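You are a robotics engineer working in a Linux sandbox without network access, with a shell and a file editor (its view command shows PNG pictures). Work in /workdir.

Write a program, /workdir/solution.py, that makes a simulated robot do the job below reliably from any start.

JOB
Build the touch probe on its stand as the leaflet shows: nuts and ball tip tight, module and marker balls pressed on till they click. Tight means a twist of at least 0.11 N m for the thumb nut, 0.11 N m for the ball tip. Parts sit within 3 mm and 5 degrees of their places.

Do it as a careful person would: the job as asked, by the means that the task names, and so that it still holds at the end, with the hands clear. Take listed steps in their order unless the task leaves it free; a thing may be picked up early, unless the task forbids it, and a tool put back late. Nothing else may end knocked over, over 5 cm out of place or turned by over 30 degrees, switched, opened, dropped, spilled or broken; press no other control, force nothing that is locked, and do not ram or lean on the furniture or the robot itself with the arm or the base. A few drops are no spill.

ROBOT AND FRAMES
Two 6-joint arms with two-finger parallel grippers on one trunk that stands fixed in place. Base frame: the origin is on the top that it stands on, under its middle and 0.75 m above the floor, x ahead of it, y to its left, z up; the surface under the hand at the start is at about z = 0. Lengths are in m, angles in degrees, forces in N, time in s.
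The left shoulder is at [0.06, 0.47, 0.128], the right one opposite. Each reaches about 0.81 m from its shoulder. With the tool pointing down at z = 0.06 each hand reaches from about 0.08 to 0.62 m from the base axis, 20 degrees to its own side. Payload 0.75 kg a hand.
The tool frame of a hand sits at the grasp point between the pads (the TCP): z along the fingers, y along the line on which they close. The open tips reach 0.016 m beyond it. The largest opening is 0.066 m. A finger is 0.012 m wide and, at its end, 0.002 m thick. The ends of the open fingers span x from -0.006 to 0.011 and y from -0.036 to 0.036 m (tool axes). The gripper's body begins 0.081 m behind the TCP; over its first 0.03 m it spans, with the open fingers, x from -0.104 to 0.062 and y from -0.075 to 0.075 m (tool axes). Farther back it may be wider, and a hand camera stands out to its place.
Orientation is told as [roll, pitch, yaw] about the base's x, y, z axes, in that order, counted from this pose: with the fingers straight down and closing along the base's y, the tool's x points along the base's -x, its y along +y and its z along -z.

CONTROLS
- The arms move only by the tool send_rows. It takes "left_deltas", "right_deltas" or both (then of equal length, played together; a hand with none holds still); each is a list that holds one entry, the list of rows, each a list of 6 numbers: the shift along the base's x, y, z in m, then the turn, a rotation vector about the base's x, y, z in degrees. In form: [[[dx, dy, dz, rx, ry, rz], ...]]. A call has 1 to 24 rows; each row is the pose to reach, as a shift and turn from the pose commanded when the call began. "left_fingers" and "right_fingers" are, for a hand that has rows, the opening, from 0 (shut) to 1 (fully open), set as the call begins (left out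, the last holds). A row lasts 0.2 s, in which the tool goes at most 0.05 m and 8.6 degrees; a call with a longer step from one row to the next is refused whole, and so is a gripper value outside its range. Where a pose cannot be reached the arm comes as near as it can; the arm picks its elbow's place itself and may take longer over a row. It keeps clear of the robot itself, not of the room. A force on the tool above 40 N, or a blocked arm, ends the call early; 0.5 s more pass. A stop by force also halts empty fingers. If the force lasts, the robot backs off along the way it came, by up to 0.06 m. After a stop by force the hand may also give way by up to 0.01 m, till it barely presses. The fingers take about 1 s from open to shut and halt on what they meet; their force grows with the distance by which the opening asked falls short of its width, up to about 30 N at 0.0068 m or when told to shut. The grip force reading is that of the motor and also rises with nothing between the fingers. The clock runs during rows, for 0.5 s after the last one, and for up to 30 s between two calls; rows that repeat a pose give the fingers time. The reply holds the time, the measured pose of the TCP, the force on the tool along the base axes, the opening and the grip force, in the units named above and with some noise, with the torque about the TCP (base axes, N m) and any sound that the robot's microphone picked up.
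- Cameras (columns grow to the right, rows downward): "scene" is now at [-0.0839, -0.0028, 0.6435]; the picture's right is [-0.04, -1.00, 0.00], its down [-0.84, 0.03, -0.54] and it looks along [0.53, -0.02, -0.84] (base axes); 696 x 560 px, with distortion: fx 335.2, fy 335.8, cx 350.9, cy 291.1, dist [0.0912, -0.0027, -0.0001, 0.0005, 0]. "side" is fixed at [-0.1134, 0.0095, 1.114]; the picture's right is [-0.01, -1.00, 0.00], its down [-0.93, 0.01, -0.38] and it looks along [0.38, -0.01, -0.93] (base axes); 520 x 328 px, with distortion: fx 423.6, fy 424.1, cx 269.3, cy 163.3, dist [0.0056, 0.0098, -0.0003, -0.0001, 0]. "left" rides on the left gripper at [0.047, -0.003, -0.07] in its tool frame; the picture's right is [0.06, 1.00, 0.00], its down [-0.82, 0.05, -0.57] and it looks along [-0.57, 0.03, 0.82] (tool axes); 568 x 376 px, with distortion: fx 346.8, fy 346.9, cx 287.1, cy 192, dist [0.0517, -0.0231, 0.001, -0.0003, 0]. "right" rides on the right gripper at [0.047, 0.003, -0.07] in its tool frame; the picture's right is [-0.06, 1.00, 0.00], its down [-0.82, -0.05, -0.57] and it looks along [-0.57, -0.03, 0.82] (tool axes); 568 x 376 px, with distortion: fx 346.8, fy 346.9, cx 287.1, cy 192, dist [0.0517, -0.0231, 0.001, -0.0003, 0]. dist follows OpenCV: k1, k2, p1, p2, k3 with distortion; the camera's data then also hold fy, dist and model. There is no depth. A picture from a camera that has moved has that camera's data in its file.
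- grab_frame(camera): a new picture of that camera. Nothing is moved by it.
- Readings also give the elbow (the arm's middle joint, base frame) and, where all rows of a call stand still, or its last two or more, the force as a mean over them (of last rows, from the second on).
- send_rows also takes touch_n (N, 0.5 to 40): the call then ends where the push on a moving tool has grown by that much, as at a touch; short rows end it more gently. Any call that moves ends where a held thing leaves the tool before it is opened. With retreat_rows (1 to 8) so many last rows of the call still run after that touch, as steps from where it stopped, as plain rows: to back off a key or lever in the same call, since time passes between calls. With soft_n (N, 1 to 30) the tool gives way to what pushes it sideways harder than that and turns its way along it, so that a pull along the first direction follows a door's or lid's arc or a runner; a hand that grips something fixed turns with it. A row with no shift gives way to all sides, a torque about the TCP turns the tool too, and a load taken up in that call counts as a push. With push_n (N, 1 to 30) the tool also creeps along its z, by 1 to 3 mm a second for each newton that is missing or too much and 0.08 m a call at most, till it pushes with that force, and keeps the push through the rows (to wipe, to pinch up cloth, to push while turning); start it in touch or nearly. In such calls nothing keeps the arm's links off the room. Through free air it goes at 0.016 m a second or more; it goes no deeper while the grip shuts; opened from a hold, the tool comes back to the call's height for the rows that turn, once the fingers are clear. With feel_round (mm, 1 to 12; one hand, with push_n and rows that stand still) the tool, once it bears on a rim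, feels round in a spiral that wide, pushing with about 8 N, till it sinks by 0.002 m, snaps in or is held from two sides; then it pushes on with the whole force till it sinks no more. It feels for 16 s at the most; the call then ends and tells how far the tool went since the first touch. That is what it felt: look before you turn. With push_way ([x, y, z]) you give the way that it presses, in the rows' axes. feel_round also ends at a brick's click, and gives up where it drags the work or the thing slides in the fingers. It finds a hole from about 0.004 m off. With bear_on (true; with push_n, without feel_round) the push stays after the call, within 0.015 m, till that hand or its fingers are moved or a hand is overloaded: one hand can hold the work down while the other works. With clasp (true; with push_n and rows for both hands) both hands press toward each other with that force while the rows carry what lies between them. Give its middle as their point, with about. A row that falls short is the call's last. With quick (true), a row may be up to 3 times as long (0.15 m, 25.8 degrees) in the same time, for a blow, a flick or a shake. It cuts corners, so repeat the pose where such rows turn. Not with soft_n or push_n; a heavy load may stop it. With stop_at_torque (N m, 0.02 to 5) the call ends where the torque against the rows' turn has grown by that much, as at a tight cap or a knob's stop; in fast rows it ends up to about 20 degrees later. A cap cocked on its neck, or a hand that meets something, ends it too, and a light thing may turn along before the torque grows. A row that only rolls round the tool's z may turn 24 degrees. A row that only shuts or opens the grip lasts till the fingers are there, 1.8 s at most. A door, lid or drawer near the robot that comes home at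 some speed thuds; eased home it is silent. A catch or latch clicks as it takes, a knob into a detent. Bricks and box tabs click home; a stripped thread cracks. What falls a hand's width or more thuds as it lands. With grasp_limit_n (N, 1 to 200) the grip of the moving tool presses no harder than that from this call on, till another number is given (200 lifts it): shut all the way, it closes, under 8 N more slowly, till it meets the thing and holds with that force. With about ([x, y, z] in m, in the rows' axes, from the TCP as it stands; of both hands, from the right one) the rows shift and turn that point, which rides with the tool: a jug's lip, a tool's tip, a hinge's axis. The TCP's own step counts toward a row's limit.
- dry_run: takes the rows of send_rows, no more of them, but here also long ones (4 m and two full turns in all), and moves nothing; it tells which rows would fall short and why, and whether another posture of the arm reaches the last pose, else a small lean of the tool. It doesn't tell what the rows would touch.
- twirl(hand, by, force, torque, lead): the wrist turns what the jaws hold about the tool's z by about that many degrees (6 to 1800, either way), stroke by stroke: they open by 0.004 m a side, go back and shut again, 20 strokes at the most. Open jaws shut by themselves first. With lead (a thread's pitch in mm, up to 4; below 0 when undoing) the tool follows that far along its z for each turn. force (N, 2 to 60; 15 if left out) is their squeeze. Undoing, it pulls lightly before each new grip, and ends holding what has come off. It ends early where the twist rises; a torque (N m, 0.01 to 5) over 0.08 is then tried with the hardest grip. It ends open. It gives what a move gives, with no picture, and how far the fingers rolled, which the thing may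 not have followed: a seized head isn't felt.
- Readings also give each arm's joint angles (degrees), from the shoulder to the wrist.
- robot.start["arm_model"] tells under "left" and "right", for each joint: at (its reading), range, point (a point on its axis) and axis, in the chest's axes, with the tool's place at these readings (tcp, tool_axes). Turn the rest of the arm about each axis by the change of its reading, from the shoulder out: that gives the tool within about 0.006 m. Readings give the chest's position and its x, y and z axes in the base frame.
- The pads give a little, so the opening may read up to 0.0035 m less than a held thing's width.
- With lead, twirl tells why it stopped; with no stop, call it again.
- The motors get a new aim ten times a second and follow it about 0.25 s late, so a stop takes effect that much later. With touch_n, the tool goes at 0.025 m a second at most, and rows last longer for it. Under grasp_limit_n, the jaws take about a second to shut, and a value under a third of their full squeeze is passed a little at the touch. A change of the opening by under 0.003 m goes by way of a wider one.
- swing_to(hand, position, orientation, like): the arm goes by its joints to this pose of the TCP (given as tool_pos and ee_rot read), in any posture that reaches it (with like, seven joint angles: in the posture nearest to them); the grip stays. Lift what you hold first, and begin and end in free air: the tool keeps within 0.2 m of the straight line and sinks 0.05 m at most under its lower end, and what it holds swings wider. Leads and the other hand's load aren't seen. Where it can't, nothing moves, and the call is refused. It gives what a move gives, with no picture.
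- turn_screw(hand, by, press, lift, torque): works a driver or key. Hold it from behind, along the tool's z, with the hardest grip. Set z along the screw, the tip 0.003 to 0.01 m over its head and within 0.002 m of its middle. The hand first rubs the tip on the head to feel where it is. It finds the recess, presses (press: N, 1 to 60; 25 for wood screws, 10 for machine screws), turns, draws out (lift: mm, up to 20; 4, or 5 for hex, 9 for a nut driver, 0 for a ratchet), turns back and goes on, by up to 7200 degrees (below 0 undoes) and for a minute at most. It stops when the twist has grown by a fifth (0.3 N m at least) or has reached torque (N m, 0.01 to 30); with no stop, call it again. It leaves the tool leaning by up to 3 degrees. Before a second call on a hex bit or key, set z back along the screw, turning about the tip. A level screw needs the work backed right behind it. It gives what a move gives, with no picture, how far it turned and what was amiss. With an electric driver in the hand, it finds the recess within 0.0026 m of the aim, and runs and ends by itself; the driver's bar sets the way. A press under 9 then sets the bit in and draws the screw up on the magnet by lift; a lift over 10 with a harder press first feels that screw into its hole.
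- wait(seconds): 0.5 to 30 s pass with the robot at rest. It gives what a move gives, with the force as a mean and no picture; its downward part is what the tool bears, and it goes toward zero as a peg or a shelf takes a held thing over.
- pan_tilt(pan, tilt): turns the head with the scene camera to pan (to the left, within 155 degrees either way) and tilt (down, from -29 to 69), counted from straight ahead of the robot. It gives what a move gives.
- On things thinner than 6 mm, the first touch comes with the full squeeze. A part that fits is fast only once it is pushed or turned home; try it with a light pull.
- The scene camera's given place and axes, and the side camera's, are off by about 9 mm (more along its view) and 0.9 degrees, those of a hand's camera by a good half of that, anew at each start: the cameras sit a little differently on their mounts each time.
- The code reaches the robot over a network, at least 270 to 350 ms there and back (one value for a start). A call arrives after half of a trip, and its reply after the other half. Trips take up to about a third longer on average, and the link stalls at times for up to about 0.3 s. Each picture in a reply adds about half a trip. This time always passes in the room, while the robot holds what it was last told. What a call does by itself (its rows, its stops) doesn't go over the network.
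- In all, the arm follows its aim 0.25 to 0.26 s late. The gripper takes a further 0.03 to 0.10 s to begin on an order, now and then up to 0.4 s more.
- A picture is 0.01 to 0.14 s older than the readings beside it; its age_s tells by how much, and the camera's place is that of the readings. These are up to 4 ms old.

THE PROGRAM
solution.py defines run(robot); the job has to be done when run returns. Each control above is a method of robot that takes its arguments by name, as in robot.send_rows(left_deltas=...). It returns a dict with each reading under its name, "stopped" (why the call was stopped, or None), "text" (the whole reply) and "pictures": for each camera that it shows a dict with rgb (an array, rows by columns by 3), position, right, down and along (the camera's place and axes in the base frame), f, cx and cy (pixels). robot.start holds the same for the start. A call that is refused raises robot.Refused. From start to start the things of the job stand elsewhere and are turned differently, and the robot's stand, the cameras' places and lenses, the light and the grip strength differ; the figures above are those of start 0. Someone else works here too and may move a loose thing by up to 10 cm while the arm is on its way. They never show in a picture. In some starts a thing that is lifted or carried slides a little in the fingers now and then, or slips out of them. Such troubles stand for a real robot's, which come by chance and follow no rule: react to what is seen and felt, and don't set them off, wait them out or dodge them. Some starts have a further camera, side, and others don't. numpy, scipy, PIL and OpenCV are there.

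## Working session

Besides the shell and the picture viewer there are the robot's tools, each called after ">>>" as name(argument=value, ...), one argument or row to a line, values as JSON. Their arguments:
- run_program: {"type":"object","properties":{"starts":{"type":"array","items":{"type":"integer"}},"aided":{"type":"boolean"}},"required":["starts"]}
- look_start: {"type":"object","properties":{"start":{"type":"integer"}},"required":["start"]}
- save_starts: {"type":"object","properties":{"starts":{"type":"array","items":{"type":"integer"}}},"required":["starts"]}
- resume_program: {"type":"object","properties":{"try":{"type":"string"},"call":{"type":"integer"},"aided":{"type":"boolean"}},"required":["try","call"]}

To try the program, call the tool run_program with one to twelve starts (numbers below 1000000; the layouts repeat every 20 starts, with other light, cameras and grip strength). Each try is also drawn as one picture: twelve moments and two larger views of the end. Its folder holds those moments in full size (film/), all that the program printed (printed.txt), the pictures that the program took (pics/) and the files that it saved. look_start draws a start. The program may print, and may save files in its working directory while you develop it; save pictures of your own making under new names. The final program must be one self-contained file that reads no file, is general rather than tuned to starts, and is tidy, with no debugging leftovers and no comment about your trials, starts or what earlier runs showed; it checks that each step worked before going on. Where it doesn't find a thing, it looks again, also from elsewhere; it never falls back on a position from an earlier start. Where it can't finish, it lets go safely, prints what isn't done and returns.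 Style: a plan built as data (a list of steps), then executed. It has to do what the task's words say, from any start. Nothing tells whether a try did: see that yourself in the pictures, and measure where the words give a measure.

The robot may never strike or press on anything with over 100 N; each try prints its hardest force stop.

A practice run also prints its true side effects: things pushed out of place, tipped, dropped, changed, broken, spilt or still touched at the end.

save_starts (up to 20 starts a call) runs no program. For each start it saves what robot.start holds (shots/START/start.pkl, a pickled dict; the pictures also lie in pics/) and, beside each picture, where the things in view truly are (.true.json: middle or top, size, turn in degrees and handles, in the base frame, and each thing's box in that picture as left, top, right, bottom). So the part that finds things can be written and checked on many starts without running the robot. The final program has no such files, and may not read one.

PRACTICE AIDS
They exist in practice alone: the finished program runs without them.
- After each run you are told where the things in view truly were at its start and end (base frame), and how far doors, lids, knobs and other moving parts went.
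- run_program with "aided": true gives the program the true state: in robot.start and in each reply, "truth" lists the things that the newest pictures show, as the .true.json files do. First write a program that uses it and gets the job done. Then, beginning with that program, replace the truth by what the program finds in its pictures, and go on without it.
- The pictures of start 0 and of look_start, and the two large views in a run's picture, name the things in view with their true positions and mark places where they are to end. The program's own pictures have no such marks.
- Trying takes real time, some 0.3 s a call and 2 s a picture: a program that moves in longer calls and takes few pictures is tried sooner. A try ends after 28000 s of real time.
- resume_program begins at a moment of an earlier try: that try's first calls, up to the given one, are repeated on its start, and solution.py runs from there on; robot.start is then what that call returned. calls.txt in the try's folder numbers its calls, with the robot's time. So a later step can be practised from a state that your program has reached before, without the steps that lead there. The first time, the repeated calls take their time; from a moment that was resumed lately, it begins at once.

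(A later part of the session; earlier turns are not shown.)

```bash
cd /workdir && cat src/l_screw.py src/m_plan.py dev/hooks.py dev/resume.py dev/m_x.py build.py dev/n.sh dev/calls.py dev/ed.py dev/show.py dev/v_load.py dev/v_zoom.py; ls runs
```

```text
from k_place import *

# ---------------------------------------------------------------- screwing

PITCH = 1.0
TIGHT = 0.16  # newton metres


def screwing_pose(part, yaw):
    return view_pose(moved(part.pose, part.kind.holds[0].spot), yaw, 0, PAD * Z)


def screwing_stance(world, part, stroke):
    """The arm and the yaw in the middle of a stroke that keep the hand clearest of the rest."""
    def cost(stance):
        arm, yaw = stance
        return sum(awkwardness(world, arm, screwing_pose(part, yaw + end), part.kind.holds[0].width + 8, part, 25)
                   for end in (-stroke / 2, stroke / 2))
    inward = (world.stand.middle - part.middle)[:2]
    return min(itertools.product(world.arms, [bearing(inward)] if norm(inward) > 10 else range(0, 360, 10)), key=cost)


def screw_on(world, part, step):
    width = part.kind.holds[0].width
    arm, yaw = screwing_stance(world, part, step.stroke)
    yaw += step.stroke / 2
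    height = step.rest

    def start():
        part.pose = shift(z=height) @ world.stand.pose @ step.seat
        return screwing_pose(part, yaw)

    world.travel(arm, shift(z=35) @ start(), width + 9)
    arm.land(shift(z=20) @ start())
    sight_assembly(world, arm.look(), part.middle, [part])
    arm.land(shift(z=12) @ start())
    arm.land(start())
    print(arm.side, 'post', bearing(moved(inv(arm.pose), world.stand.pose[:3, 3])).round(), arm.q)
    arm.relax()
    for count in range(int(step.rest / PITCH * 360 / step.stroke * 1.3)):
        p0 = arm.pose[:3, 3] - start()[:3, 3]; m0 = arm.twist; q0=arm.q[5]
        arm.send([arm.aim] * 2 + [arm.aim + step.stroke * ROLL], width - 4)
        r = arm.reply
        s = f"{count} {p0.round(1)} {(arm.pose - start())[:3, 3].round(1)} o{arm.opening:.1f} g{r[arm.side+'_gripper_force']:.0f} r{arm.q[5]-q0:.0f} Fz{arm.push} M{m0:.2f} {arm.twist:.2f} {r.get('heard') or ''} {(r['stopped'] or '')[:130]}"
        if count % 6 == 5 or r['stopped']:
            arm.look(); s += str(true_of(part))
        if count % 3 == 2 or r['stopped'] or arm.twist > 0.07: print(s)
        if arm.twist > 0.1 and count > 25: break
        if r['stopped'] and count > 5: break
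        height = max(height - PITCH * step.stroke / 360, 0)
        aim = arm.nearest(start()) + arm.sag
        arm.send([np.where(ROLL, arm.aim, aim)] * 2 + [aim], width + 9)
        arm.sag = arm.sag + 0.25 * (arm.nearest(start()) - arm.q)
    q0=arm.q[5]
    for k in range(10):
        arm.send([arm.aim] * 2 + [arm.aim + 2 * ROLL], 0); print(f'{arm.q[5]-q0:.1f} M{arm.twist:.2f}', arm.reply.get('heard') or '', end='; ')
    arm.look(); print(true_of(part))
    let_go(arm, width + 8)
    return True
from l_screw import *

# ---------------------------------------------------------------- the plan


@dataclass(eq=False)
class Step:
    kind: Kind
    seat: np.ndarray  # the part's place in the stand's frame
    entry: float  # the height over the seat at which it begins to go in
    rest: float = 0  # the height at which it comes to rest before it is fastened
    clicks: bool = False
    stroke: float = 0  # for a thread, the angle by which the hand has room to turn it at a time


PLAN = [Step(MODULE, shift(z=30.3), 5.7, 3.3, clicks=True),
        Step(RING, shift(z=36), 48),
        *[Step(CELL, shift(*pocket[:2], 43), 5) for pocket in POCKETS],
        Step(PLATE, shift(z=57), 27),
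        *[Step(BUSH, shift(*stud[:2], 64), 20) for stud in STUDS],
        *[Step(NUT, shift(*stud[:2], 74), 10.2, 6.5, stroke=60) for stud in STUDS],
        Step(STEM, shift(z=75), 63),
        Step(STAR, shift(z=130) @ spun(2, 60), 8),
        Step(TIP, shift(z=138), 12, 8.3, stroke=240),
        *[Step(MARKER, spun(2, 60) @ shift(*pin[:2], 138), 6, 3, clicks=True) for pin in PINS]]
SLIGHT_LEANS = range(-20, 21, 10)
REGRASPS = ((range(-50, 51, 10), (0, 12)), ((-140, -130, 130, 140), (90,)), (range(-70, 71, 10), (30,)))


def build_in(world, step, attempt):
    goals, lift = [(0, shift(z=step.rest) @ world.stand.pose @ step.seat)], step.entry - step.rest + CLEARANCE + 8
    loose = [part for part in world.parts if part.kind is step.kind and not part.built_in]
    if not loose:
        survey(world)
        return False
    part = max(loose, key=lambda part: part.score)
    grasp = plan_grasp(world, world.arms, part, SLIGHT_LEANS, goals, lift)
    arm = grasp.arm or world.nearest_arm(part.middle)
    yaw = bearing(-(part.pose @ inv(grasp.grip))[:3, 0] if grasp.arm else part.middle - arm.linkage.shoulder)
    if not inspect(world, arm, part, yaw):
        look_around(world, arm, part.middle)
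        return False
    grasp = plan_grasp(world, [arm], part, SLIGHT_LEANS, goals, lift)
    if grasp.cost > 15 + 4 * attempt:
        for leans, tilts in REGRASPS:
            grasp = plan_grasp(world, [arm], part, leans, free_places(world, part, tilts), HOVER)
            if grasp.arm:
                if pick_up(world, part, grasp):
                    set_down(world, arm, grasp.goal)
                break
        return False
    if not pick_up(world, part, grasp):
        return False
    seat = shift(z=-step.rest) @ inv(world.stand.pose) @ grasp.goal
    if not insert(world, arm, step, seat):
        if holding(arm):
            arm.back_off(30 * Z)
            put_aside(world, arm)
        else:
            arm.load = None
            world.parts.remove(part)
            look_around(world, arm, arm.pose[:3, 3])
        return False
    let_go(arm, grasp.width + 8)
    part.pose = shift(z=step.rest * bool(step.stroke)) @ world.stand.pose @ seat
    sight_assembly(world, arm.look(), part.middle, [part])
    if step.stroke:
        screw_on(world, part, step)
    part.pose, part.built_in = world.stand.pose @ seat, True
    return True


def run(robot):
    world = World(robot)
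    for arm in world.arms:
        world.park(arm)
    if find_stand(world) and calibrate(world):
        carry_out(world, PLAN)


def carry_out(world, plan):
    for step in plan:
        if not any(build_in(world, step, attempt) for attempt in range(7)):
            print("not done:", step.kind.name)
            break
    for arm in world.busy:
        world.park(arm)


# ---- development hooks
import pickle,time,traceback,sys
np.set_printoptions(precision=2,suppress=True,linewidth=200)
LOG=[]; STATE={}
def note(*a):
    LOG.append(dict(what='note',n=STATE.get('n'),text=' '.join(str(x) for x in a)))
def brief(p): return np.r_[p[:3,3],tilt(p),bearing(p[:3,0])].round(1)
def snap(w): return dict(parts=[(t.kind.name,t.pose.copy(),t.score,t.built_in) for t in w.parts],boards=[(t.kind.name,t.pose.copy()) for t in w.boards],extra=[(t.kind.name,t.pose.copy()) for t in w.fixtures[3:]],
    arms=[dict(offsets=a.offsets,mount=a.mount,given_mount=a.given_mount,footing=a.footing,aim=a.aim,sag=a.sag,q=a.q,opening=a.opening,casts=a.casts,linkage=dict(a.linkage.__dict__)) for a in w.arms],busy=[a.side for a in w.busy],loads=[(w.parts.index(a.load),a.grip) if a.load in w.parts else None for a in w.arms])
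class Spy:
    def __init__(s,robot): s.robot=robot; s.start=robot.start; s.Refused=robot.Refused; STATE['n']=0
    def __getattr__(s,name):
        def call(**k):
            t=time.time(); r=getattr(s.robot,name)(**k); STATE['n']+=1
            if r.get('truth'): STATE['truth']=r['truth']
            LOG.append(dict(what='call',n=STATE['n'],name=name,k=k,dt=time.time()-t,at=time.time(),r={a:b for a,b in r.items() if a!='pictures'},by=[f.name for f in traceback.extract_stack()[-8:-1]]))
            return r
        return call
_look=Arm.look
def look(s):
    p=_look(s); p.n=STATE['n']
    LOG.append(dict(what='look',n=p.n,side=s.side,png=cv2.imencode('.png',p.rgb)[1],pose=p.pose.copy(),q=p.q,opening=s.opening,tool=s.pose,focal=p.focal,centre=p.centre,lens=p.lens,by=traceback.extract_stack()[-2].name))
    return p
Arm.look=look
def spy_on(name,show):
    f=globals()[name]
    def g(*a,**k):
        r=f(*a,**k); note(name,show(r,*a,**k)); return r
    globals()[name]=g
spy_on('sight_stand',lambda r,p,s,sl:(brief(r[0]),round(r[1],2)))
spy_on('adjust',lambda r,w,s,m:(brief(w.stand.pose),r[:-36].reshape(-1,6).std(0),np.abs(r[-36:]).max().round(1)))
spy_on('sight_fingers',lambda r,a,p:None if r is None else step_between(a.mount,r))
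def run(robot):
    t0=time.time(); spy=Spy(robot)
    try: main(spy)
    except SystemError: print('halt')
    except Exception: traceback.print_exc(limit=-3,file=sys.stdout)
    finally:
        start={k:v for k,v in STATE.get('start',robot.start).items() if k!='pictures'}
        pickle.dump(dict(log=LOG,start=start,world=snap(STATE['world']) if 'world' in STATE else None),open('data.pkl','wb'))
        open('notes.txt','w').write(''.join(f"{l['n']} {l['text']}\n" for l in LOG if l['what']=='note'))
        print('real',round(time.time()-t0),'calls',round(sum(l['dt'] for l in LOG if l['what']=='call')))
_init=World.__init__
def init(s,robot): _init(s,robot); STATE['world']=s
World.__init__=init
def short(k): return k.name.split()[-1]
def true_of(part):
    c=[t for t in STATE.get('truth') or [] if t['name']==part.kind.name]
    if not c: return None
    t=min(c,key=lambda t:norm(1000*np.array(t['centre'])-part.middle)); return (1000*np.array(t['centre'])).round(1),t.get('tilt'),t.get('yaw')
def force(a): return np.array(a.reply[a.side+'_ft_force'])
spy_on('judge',lambda r,w,p,P:f"{short(r.kind)} {r.middle} tilt {tilt(r.pose):.0f} score {r.score:.2f} views {len(P)} true {true_of(r)}")
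spy_on('plan_grasp',lambda r,w,arms,p,*a:f"{short(p.kind)} cost {r.cost:.1f}"+(f" {r.arm.side} open {r.opening} lean {180-tilt(r.grip):.0f}" if r.arm else ''))
spy_on('pick_up',lambda r,w,p,g:f"{r} opening {g.arm.opening:.1f} "+(f"grip-plan {step_between(g.grip,g.arm.grip)}" if r else ''))
_sl=sight_load
def sight_load(a,p):
    g=a.grip.copy(); r=_sl(a,p); note('sight_load',round(r,2),step_between(g,a.grip))
    LOG.append(dict(what='load',n=p.n,kind=a.load.kind.name,before=g,after=a.grip.copy())); return r
_sa=sight_assembly
def sight_assembly(w,p,*x):
    g=w.stand.pose; r=_sa(w,p,*x); note('sight_assembly',round(r,2),step_between(g,w.stand.pose)[[0,1,2,5]],'stand',brief(w.stand.pose))
    LOG.append(dict(what='assembly',n=p.n,motion=np.eye(4),things=[(t.kind.name,t.pose.copy()) for t in w.assembly])); return r
spy_on('sink',lambda r,a,g,h:f"to {h:.1f} at {r:.1f} miss {(g[:3,3]-a.load.pose[:3,3])[:2]} askew {rotvec(g@inv(a.load.pose)).round(1)} F {force(a)}")
spy_on('insert',lambda r,*a:r)
spy_on('click_home',lambda r,*a:r)
spy_on('set_down',lambda r,w,a,g:brief(g))
spy_on('look_around',lambda r,w,a,p:(p,len(w.parts)))
spy_on('survey',lambda r,w:len(w.parts))
_land=Arm.land
def land(s,*a,**k):
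    r=_land(s,*a,**k); LOG.append(dict(what='land',n=STATE['n'],miss=r,k=s.landings,free=k.get('free',True),by=traceback.extract_stack()[-2].name)); return r
Arm.land=land
_bi=build_in
def build_in(w,step,k):
    i=[k for k,s in enumerate(PLAN) if s is step][0]
    LOG.append(dict(what='step',n=STATE['n'],i=i,world=snap(w))); note('==== step',i,step.kind.name)
    return _bi(w,step,k)
def restore(robot,s,start):
    r=type('R',(),{})(); r.start=start; w=World(r); w.robot=robot
    kinds={k.name:k for k in list(globals().values())+list(PEGS) if isinstance(k,Kind)}
    for a,x in zip(w.arms,s['arms']):
        a.robot=robot
        for k in ('offsets','mount','given_mount','footing','aim','sag','q','opening','casts'): setattr(a,k,x.get(k,a.sag))
    w.parts=[Thing(kinds[n],p,sc,b) for n,p,sc,b in s['parts']]; w.stand=w.parts[0]
    w.boards=[Thing(kinds[n],p) for n,p in s['boards']]; w.fixtures+=[Thing(kinds[n],p) for n,p in s['extra']]
    w.busy={a for a in w.arms if a.side in s['busy']}
    for a,x in zip(w.arms,s['loads']):
        if x: a.load,a.grip=w.parts[x[0]],x[1]
    return w
"""python dev/resume.py RUN N|end [dev/m_x.py] : builds a solution that goes on from that step's snapshot"""
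import sys,pickle,base64,zlib,subprocess,numpy as np
d=pickle.load(open(f'/workdir/runs/{sys.argv[1]}/data.pkl','rb'))
steps=[l for l in d['log'] if l['what']=='step']
if sys.argv[2]=='end': s=dict(world=d['world'],i=steps[-1]['i'],n=max(l['n'] or 0 for l in d['log']))
else: s=[l for l in steps if l['n']<=int(sys.argv[2])][-1]
start=dict(d['start0'] if 'start0' in d else d['start'])
start['pictures']={k:dict(v,rgb=np.zeros((4,4,3),np.uint8)) for k,v in pickle.load(open('/workdir/shots/0/start.pkl','rb'))['pictures'].items()}
blob=base64.b64encode(zlib.compress(pickle.dumps((s,start)))).decode()
open('/workdir/tmp/m_resume.py','w').write(f'''
import base64,zlib
def go_on(w,i): carry_out(w,PLAN[i:])
def main(robot):
    s,start=pickle.loads(zlib.decompress(base64.b64decode("{blob}")))
    STATE['n']=s['n']; STATE['start']=start
    go_on(restore(robot,s['world'],start),s['i'])
''')
subprocess.run(['python','/workdir/build.py','/workdir/tmp/m_resume.py',*sys.argv[3:]]); print('resume at call',s['n'],'step',s['i'])
def go_on(w,i):
    a=[a for a in w.arms if a.load][0]; a.read(w.robot.start); part=a.load
    for b in w.arms: b.aim=AIMS[b.side]
    let_go(a,28); part.pose=shift(z=6.5)@w.stand.pose@PLAN[i].seat
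    screw_on(w,part,PLAN[i])
AIMS={"left":np.array([-0.48452497481926304, -111.62358772697209, 98.05345949142705, 1.9605847038731306, 99.62885325004666, 0.23101489779249995]),"right":np.array([63.48881168923088, -44.08710262929607, 51.360079196989034, -4.5799415528464005, 77.82014650107905, 48.98571621678015])}
# [[0.0, -0.7, 1.4, 0.0, -1.0, -0.2], [0.1, -0.0, 0.2, -0.1, -0.5, 0.1]]
"""python build.py            -> final program
   python build.py dev/x.py   -> program with development hooks and the main() of that file"""
import sys,glob,re
files=sorted(glob.glob('/workdir/src/*.py'))
text=open(files[0]).read().rstrip()+'\n'
for f in files[1:]: text+='\n\n'+re.sub(r'^from [a-z]_\w+ import \*\n','',open(f).read(),flags=re.M).strip()+'\n'
if sys.argv[1:]:
    text=text.replace('def run(robot):','def main(robot):')+open('/workdir/dev/hooks.py').read()
    for f in sys.argv[1:]: text+='\n'+open(f).read()
open('/workdir/solution.py','w').write(text); compile(text,'solution.py','exec'); print(len(text.split('\n')),'lines')
grep -v -e adjust -e sight_stand -e sight_fingers /workdir/runs/$1/notes.txt | sed 's/array//g; s/  */ /g' | cut -c1-${2:-130}
import sys; sys.path.insert(0,'/workdir/dev')
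from show import *
d=load(sys.argv[1]); a,b=int(sys.argv[2]),int(sys.argv[3]); last={}
for l in d['log']:
    if l['what']=='call' and l['name']!='grab_frame':
        r,k=l['r'],l['k']; s=k.get('hand') or ('left' if 'left_deltas' in k else 'right'); p=1000*np.array(r[s+'_tool_pos'])
        if a<=l['n']<=b:
            rows=np.array(k[s+'_deltas'][0]) if s+'_deltas' in k else np.zeros((1,6))
            ex={x.replace(s+'_',''):(round(y,2) if isinstance(y,float) else y) for x,y in k.items() if 'deltas' not in x and x!='hand'}
            odd={x:y for x,y in r.items() if not x.startswith(('left','right','chest','head')) and x not in('t','text','truth') and y}
            print(l['n'],f"{r['t']:.1f}",'<'.join([x for x in l['by'] if x not in('g','send')][:-3:-1]),len(rows),(rows[-1,:3]*1000).round(1),'got',(p-last.get(s,p)).round(1),f"z{p[2]:.1f} o{1000*r[s+'_opening']:.1f} g{r[s+'_gripper_force']:.0f}",'F',r[s+'_ft_force'],*(['M',r[s+'_moment']] if len(sys.argv)>4 else []),ex or '',odd or '')
        last[s]=p
def sub(f,*pairs):
    f='/workdir/src/'+f if '/' not in f else f; s=open(f).read()
    for a,b in zip(pairs[::2],pairs[1::2]):
        if isinstance(a,tuple):
            assert s.count(a[0])==1,(s.count(a[0]),a[0]); i=s.index(a[0]); j=s.index(a[1],i+1) if a[1] else len(s); s=s[:i]+b+s[j:]
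        else:
            assert s.count(a)==1,(s.count(a),a); s=s.replace(a,b)
    open(f,'w').write(s)
import sys,pickle,json,time,glob,os; sys.path.insert(0,'/workdir/src'); sys.path.insert(0,'/workdir/dev')
os.environ['OMP_NUM_THREADS']=os.environ['OPENBLAS_NUM_THREADS']='1'
exec("from "+sorted(glob.glob("/workdir/src/*.py"))[-1].split("/")[-1][:-3]+" import *")
from util import gam,tile
np.set_printoptions(precision=2,suppress=True,linewidth=220)
def draw(pic,things,zoom=1,crop=None,g=0.8,others=(),label=True,at=None,text=None):
    im=cv2.resize(gam(pic.rgb[:,:,::-1],g),None,fx=zoom,fy=zoom,interpolation=cv2.INTER_CUBIC)
    for t in things:
        tr=pic.trace(t,others)
        for u,w in zip(tr.pixels,tr.weights): cv2.circle(im,tuple(int(v) for v in np.round(((u+0.5)*zoom-0.5)*16)),9 if zoom>1 else 2,(255,0,255) if w>.45 else (255,255,0),-1,cv2.LINE_AA,4)
        if label and not crop and len(tr.pixels): cv2.putText(im,f'{t.kind.name.split()[-1]} {t.score:.2f}',tuple(int(v) for v in tr.pixels.max(0)*zoom),0,0.38,(0,0,255),1,cv2.LINE_AA)
    if crop:
        c=pic.pixels(things[0].middle if at is None else at)*zoom
        im=cv2.getRectSubPix(im,(crop,crop),(float(np.clip(round(c[0]),0,im.shape[1]-1))+.5,float(np.clip(round(c[1]),0,im.shape[0]-1))+.5))
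    if text: cv2.putText(im,text,(3,12),0,0.42,(0,255,255),1,cv2.LINE_AA)
    return im
def save(ims,n,name='a'): cv2.imwrite(f'/workdir/tmp/{name}.png',tile(ims,n))
KINDS={k.name:k for k in list(globals().values()) if isinstance(k,Kind)}
class FakeRobot: pass
def load(run):
    d=pickle.load(open(glob.glob(f'/workdir/runs/{run}')[-1]+'/data.pkl','rb'))
    r=FakeRobot(); r.start=dict(d['start']); r.start['pictures']=pickle.load(open('/workdir/shots/0/start.pkl','rb'))['pictures']
    w=World(r)
    for a,s in zip(w.arms,d['world']['arms']):
        for k in ('offsets','mount','given_mount','footing'): setattr(a,k,s[k])
    w.parts=[Thing(KINDS[n],p,s,b) for n,p,s,b in d['world']['parts']]; w.stand=(w.parts+[None])[0]
    d['w']=w; d['looks']=[l for l in d['log'] if l['what']=='look']
    return d
def picture(d,l,recal=True):
    a=[a for a in d['w'].arms if a.side==l['side']][0]
    p=Picture(dict(rgb=cv2.imdecode(l['png'],1),f=l['focal'][0],fy=l['focal'][1],cx=l['centre'][0],cy=l['centre'][1],dist=l['lens']),a.tool(l['q'])@a.mount if recal else l['pose'])
    p.tool=a.tool(l['q']) if recal else l['tool']
    p.cover_fingers(p.tool,l['opening']); p.arm=a; p.q=l['q']; p.n=l['n']; p.opening=l['opening']
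    if not a.casts:
        a.casts=[None]; a.casts=[picture(d,m).cast for m in d['looks'] if m['side']==l['side'] and m['n']<140][:15]
    if a.casts and a.casts[0] is not None: p.cast=np.median(a.casts,0)
    return p
import sys; sys.path.insert(0,'/workdir/dev')
from show import *
# usage: run:n,n,n ...   draws pictures with in-hand and assembly fits
ims=[]
for arg in sys.argv[1:]:
    run,ns=arg.split(':'); d=load(run)
    for n in map(int,ns.split(',')):
        l=[l for l in d['looks'] if l['n']<=n][-1]; p=picture(d,l,False); T=[]
        for e in d['log']:
            if e['n']==l['n'] and e['what']=='load': T.append(Thing(KINDS[e['kind']],p.tool@e['after']))
            if e['n']==l['n'] and e['what']=='assembly': T+=[Thing(KINDS[k],inv(e['motion'])@q) for k,q in e['things']]
            if e['n']==l['n'] and e['what']=='thing': T.append(Thing(KINDS[e['kind']],e['pose']))
        ims.append(draw(p,T,1,others=T,label=False,text=f'{run} {l["n"]}',g=0.7))
save(ims,min(len(ims),3) if len(ims)!=4 else 2)
import sys; sys.path.insert(0,'/workdir/dev')
from show import *
# usage: run:n,n,n ...   zoomed in-hand fits
ims=[]
for arg in sys.argv[1:]:
    run,ns=arg.split(':'); d=load(run)
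    for e in d['log']:
        if e['what']=='load' and (ns=='all' or ns in e['kind'] or str(e['n']) in ns.split(',')):
            l=[l for l in d['looks'] if l['n']==e['n']][-1]; p=picture(d,l,False)
            ims.append(draw(p,[Thing(KINDS[e['kind']],p.tool@e['after'])],2,crop=280,text=f'{run[-2:]} {l["n"]} {tilt(e["after"]):.0f}',g=0.6))
save(ims,min(len(ims),4))
002_start15
003_start0
004_start0
004_start1
004_start13
004_start15
004_start5
005_start0
005_start1
005_start2
005_start3
006_start0
006_start5
007_start0
007_start2
008_start0
009_start0
009_start1
009_start2
010_start22
010_start24
010_start25
010_start27
010_start30
010_start32
010_start35
010_start36
011_start20
011_start23
011_start26
011_start29
012_start0
012_start1
013_start20
013_start23
013_start34
013_start38
014_start20
014_start23
014_start34
014_start38
015_start20
016_start20
017_start0
017_start14
018_start20
019_start34
020_start20
021_start20
022_start20
023_start20
```

View /workdir/start0/pics/000_scene.png

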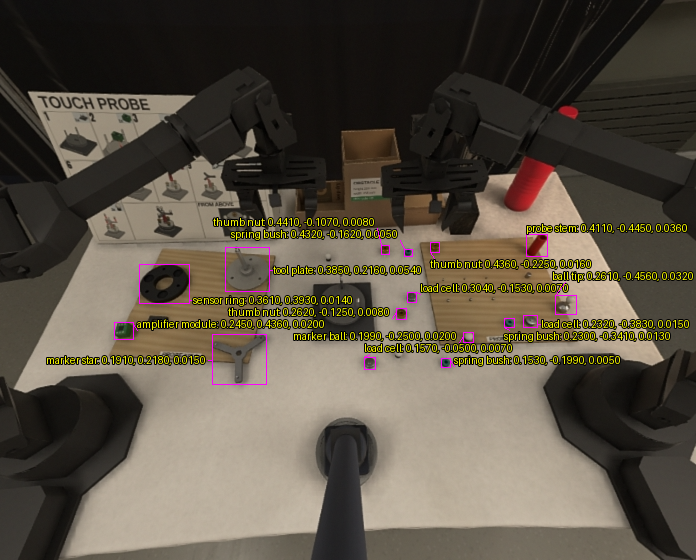

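```bash
cd /workdir && cat runs/023_start20/printed.txt | head -60; ls runs/023_start20 tmp | head -60; cat shots/0/pics/000_scene.true.json | head -60
```

```text
left post -149.0 [-62.42 -39.46  43.11   2.23  85.52  88.04]
2 [-0.1 -0.5  2.5] [-0.3 -0.3  2.2] o19.0 g13 r59 Fz-0.2 M-0.01 0.04  
5 [ 0.  -1.   2.3] [-0.5 -0.1  2. ] o19.2 g15 r59 Fz1.2 M0.02 0.06  (array([316.,   0.,  87.]), 0, 18.0)
8 [ 0.1 -0.2  0.2] [-0.2 -0.2  0. ] o18.9 g15 r59 Fz0.7 M0.03 0.05  
11 [-0.   0.2 -0.3] [ 0.  -0.2 -0.6] o19.2 g16 r59 Fz1.1 M0.05 0.05  (array([316.,   0.,  86.]), 0, 22.0)
14 [ 0.1 -0.1 -0.2] [-0.1 -0.2 -0.4] o19.3 g16 r59 Fz0.1 M-0.05 0.02  
17 [-0.2 -0.  -0.5] [-0.5  0.1 -0.6] o19.2 g16 r59 Fz0.3 M0.03 0.02  (array([316.,   0.,  85.]), 0, 28.0)
20 [-0.5 -0.1  0.4] [-0.4 -0.  -0.5] o18.9 g16 r59 Fz0.8 M-0.01 0.01  
23 [-0.2  0.7 -1.2] [ 0.2 -0.3 -1.4] o18.8 g16 r59 Fz-0.1 M-0.01 0.03  (array([316.,   0.,  84.]), 0, 32.0)
26 [-0.2 -0.4  0.6] [-0.3 -0.   0.2] o18.4 g15 r59 Fz5.5 M-0.01 0.04  
29 [-0.2  0.7 -1.3] [ 0.3 -0.6 -1.2] o18.7 g12 r59 Fz1.5 M0.02 0.01  (array([316.,   0.,  83.]), 0, 39.0)
32 [-0.6  0.7 -2.1] [-0.1  0.1 -1.6] o18.5 g13 r59 Fz0.2 M0.02 0.04  
35 [ 0.1 -0.4  0.6] [-0.4  0.3  0.6] o18.7 g13 r59 Fz1.9 M0.00 -0.01  (array([316.,   1.,  82.]), 0, 44.0)
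38 [ 0.   0.4 -0.5] [ 0.  -0.  -0.7] o18.5 g12 r59 Fz-0.5 M0.01 0.01  
41 [-0.3  0.1  0.2] [-0.4  0.4  0. ] o18.5 g13 r59 Fz2.0 M0.00 0.06  (array([316.,   1.,  81.]), 0, 47.0)
42 [0.7 1.  0.5] [ 0.5 -0.1  0.3] o19.2 g16 r59 Fz1.7 M-0.02 0.10  
1.3 M0.18 ; 2.8 M0.24 ; 5.2 M0.20 ; 6.2 M0.30 ; 7.5 M0.47 ; 8.4 M0.64 ; 9.6 M0.71 ; 11.2 M0.80 ; 13.5 M0.70 ; 15.4 M0.71 ; (array([316.,   2.,  82.]), 1, -21.0)
real 240 calls 239
runs/023_start20:
calls.txt
data.pkl
film
film.png
notes.txt
pics
printed.txt
solution.py

tmp:
a.png
b.png
det.txt
det1.txt
det2.txt
det_010_start22.png
det_010_start24.png
det_010_start25.png
det_010_start27.png
det_010_start30.png
det_010_start32.png
det_010_start35.png
det_010_start36.png
leaf.png
m_resume.py
run_settle.py
run_settle2.py
sc0.png
sc12.png
sc16.png
sc4.png
sc8.png
standposes.pkl
t.py
t1.py
t2.py
t2.txt
t3.py
t4.py
t5.py
{"time_s": 0.0, "things": [{"name": "sensor ring", "centre": [0.361, 0.393, 0.014], "size": [0.096, 0.095, 0.012], "yaw": 42.0, "tilt": 0, "foot_top_z": [0.008, 0.02], "box": [139, 264, 189, 303]}, {"name": "load cell", "centre": [0.157, -0.05, 0.007], "size": [0.02, 0.02, 0.014], "yaw": 175.0, "tilt": 0, "foot_top_z": [0.0, 0.014], "box": [364, 357, 375, 369]}, {"name": "load cell", "centre": [0.304, -0.153, 0.007], "size": [0.02, 0.02, 0.014], "yaw": -30.0, "tilt": 0, "foot_top_z": [0.0, 0.014], "box": [407, 292, 416, 302]}, {"name": "load cell", "centre": [0.232, -0.383, 0.015], "size": [0.02, 0.02, 0.014], "yaw": -109.0, "tilt": 0, "foot_top_z": [0.008, 0.022], "box": [523, 315, 537, 327]}, {"name": "tool plate", "centre": [0.385, 0.216, 0.054], "size": [0.096, 0.095, 0.093], "yaw": 26.0, "tilt": 0, "foot_top_z": [0.008, 0.101], "box": [225, 247, 269, 291]}, {"name": "spring bush", "centre": [0.153, -0.199, 0.005],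 "size": [0.016, 0.015, 0.01], "yaw": -177.0, "tilt": 0, "foot_top_z": [0.0, 0.01], "box": [441, 358, 450, 367]}, {"name": "spring bush", "centre": [0.23, -0.341, 0.013], "size": [0.016, 0.015, 0.01], "yaw": 76.0, "tilt": 0, "foot_top_z": [0.008, 0.018], "box": [504, 318, 514, 327]}, {"name": "spring bush", "centre": [0.432, -0.162, 0.005], "size": [0.016, 0.015, 0.01], "yaw": -141.0, "tilt": 0, "foot_top_z": [0.0, 0.01], "box": [404, 249, 412, 256]}, {"name": "probe stem", "centre": [0.411, -0.445, 0.036], "size": [0.021, 0.02, 0.055], "yaw": 119.0, "tilt": 0, "foot_top_z": [0.008, 0.063], "box": [526, 234, 547, 256]}, {"name": "marker star", "centre": [0.191, 0.218, 0.015], "size": [0.107, 0.093, 0.014], "yaw": 157.0, "tilt": 0, "foot_top_z": [0.008, 0.023], "box": [212, 334, 266, 384]}, {"name": "amplifier module", "centre": [0.245, 0.436, 0.02], "size": [0.026, 0.02, 0.023], "yaw": -174.0, "tilt": 0, "foot_top_z": [0.008, 0.031], "box": [114, 322, 133, 339]}, {"name": "thumb nut", "centre": [0.441, -0.107, 0.008], "size": [0.02, 0.019, 0.015], "yaw": 146.0, "tilt": 0, "foot_top_z": [0.0, 0.015], "box": [381, 245, 389, 254]}, {"name": "thumb nut", "centre": [0.436, -0.225, 0.016], "size": [0.02, 0.019, 0.015], "yaw": 170.0, "tilt": 0, "foot_top_z": [0.008, 0.023], "box": [430, 242, 439, 252]}, {"name": "thumb nut", "centre": [0.262, -0.125, 0.008], "size": [0.02, 0.019, 0.015], "yaw": 28.0, "tilt": 0, "foot_top_z": [0.0, 0.015], "box": [396, 308, 406, 319]}, {"name": "ball tip", "centre": [0.261, -0.456, 0.032], "size": [0.022, 0.021, 0.047], "yaw": 66.0, "tilt": 0, "foot_top_z": [0.008, 0.055], "box": [555, 295, 576, 314]}, {"name": "marker ball", "centre": [0.199, -0.25, 0.02], "size": [0.016, 0.016, 0.023], "yaw": 104.0, "tilt": 0, "foot_top_z": [0.008, 0.031], "box":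 [463, 332, 473, 342]}]}
```

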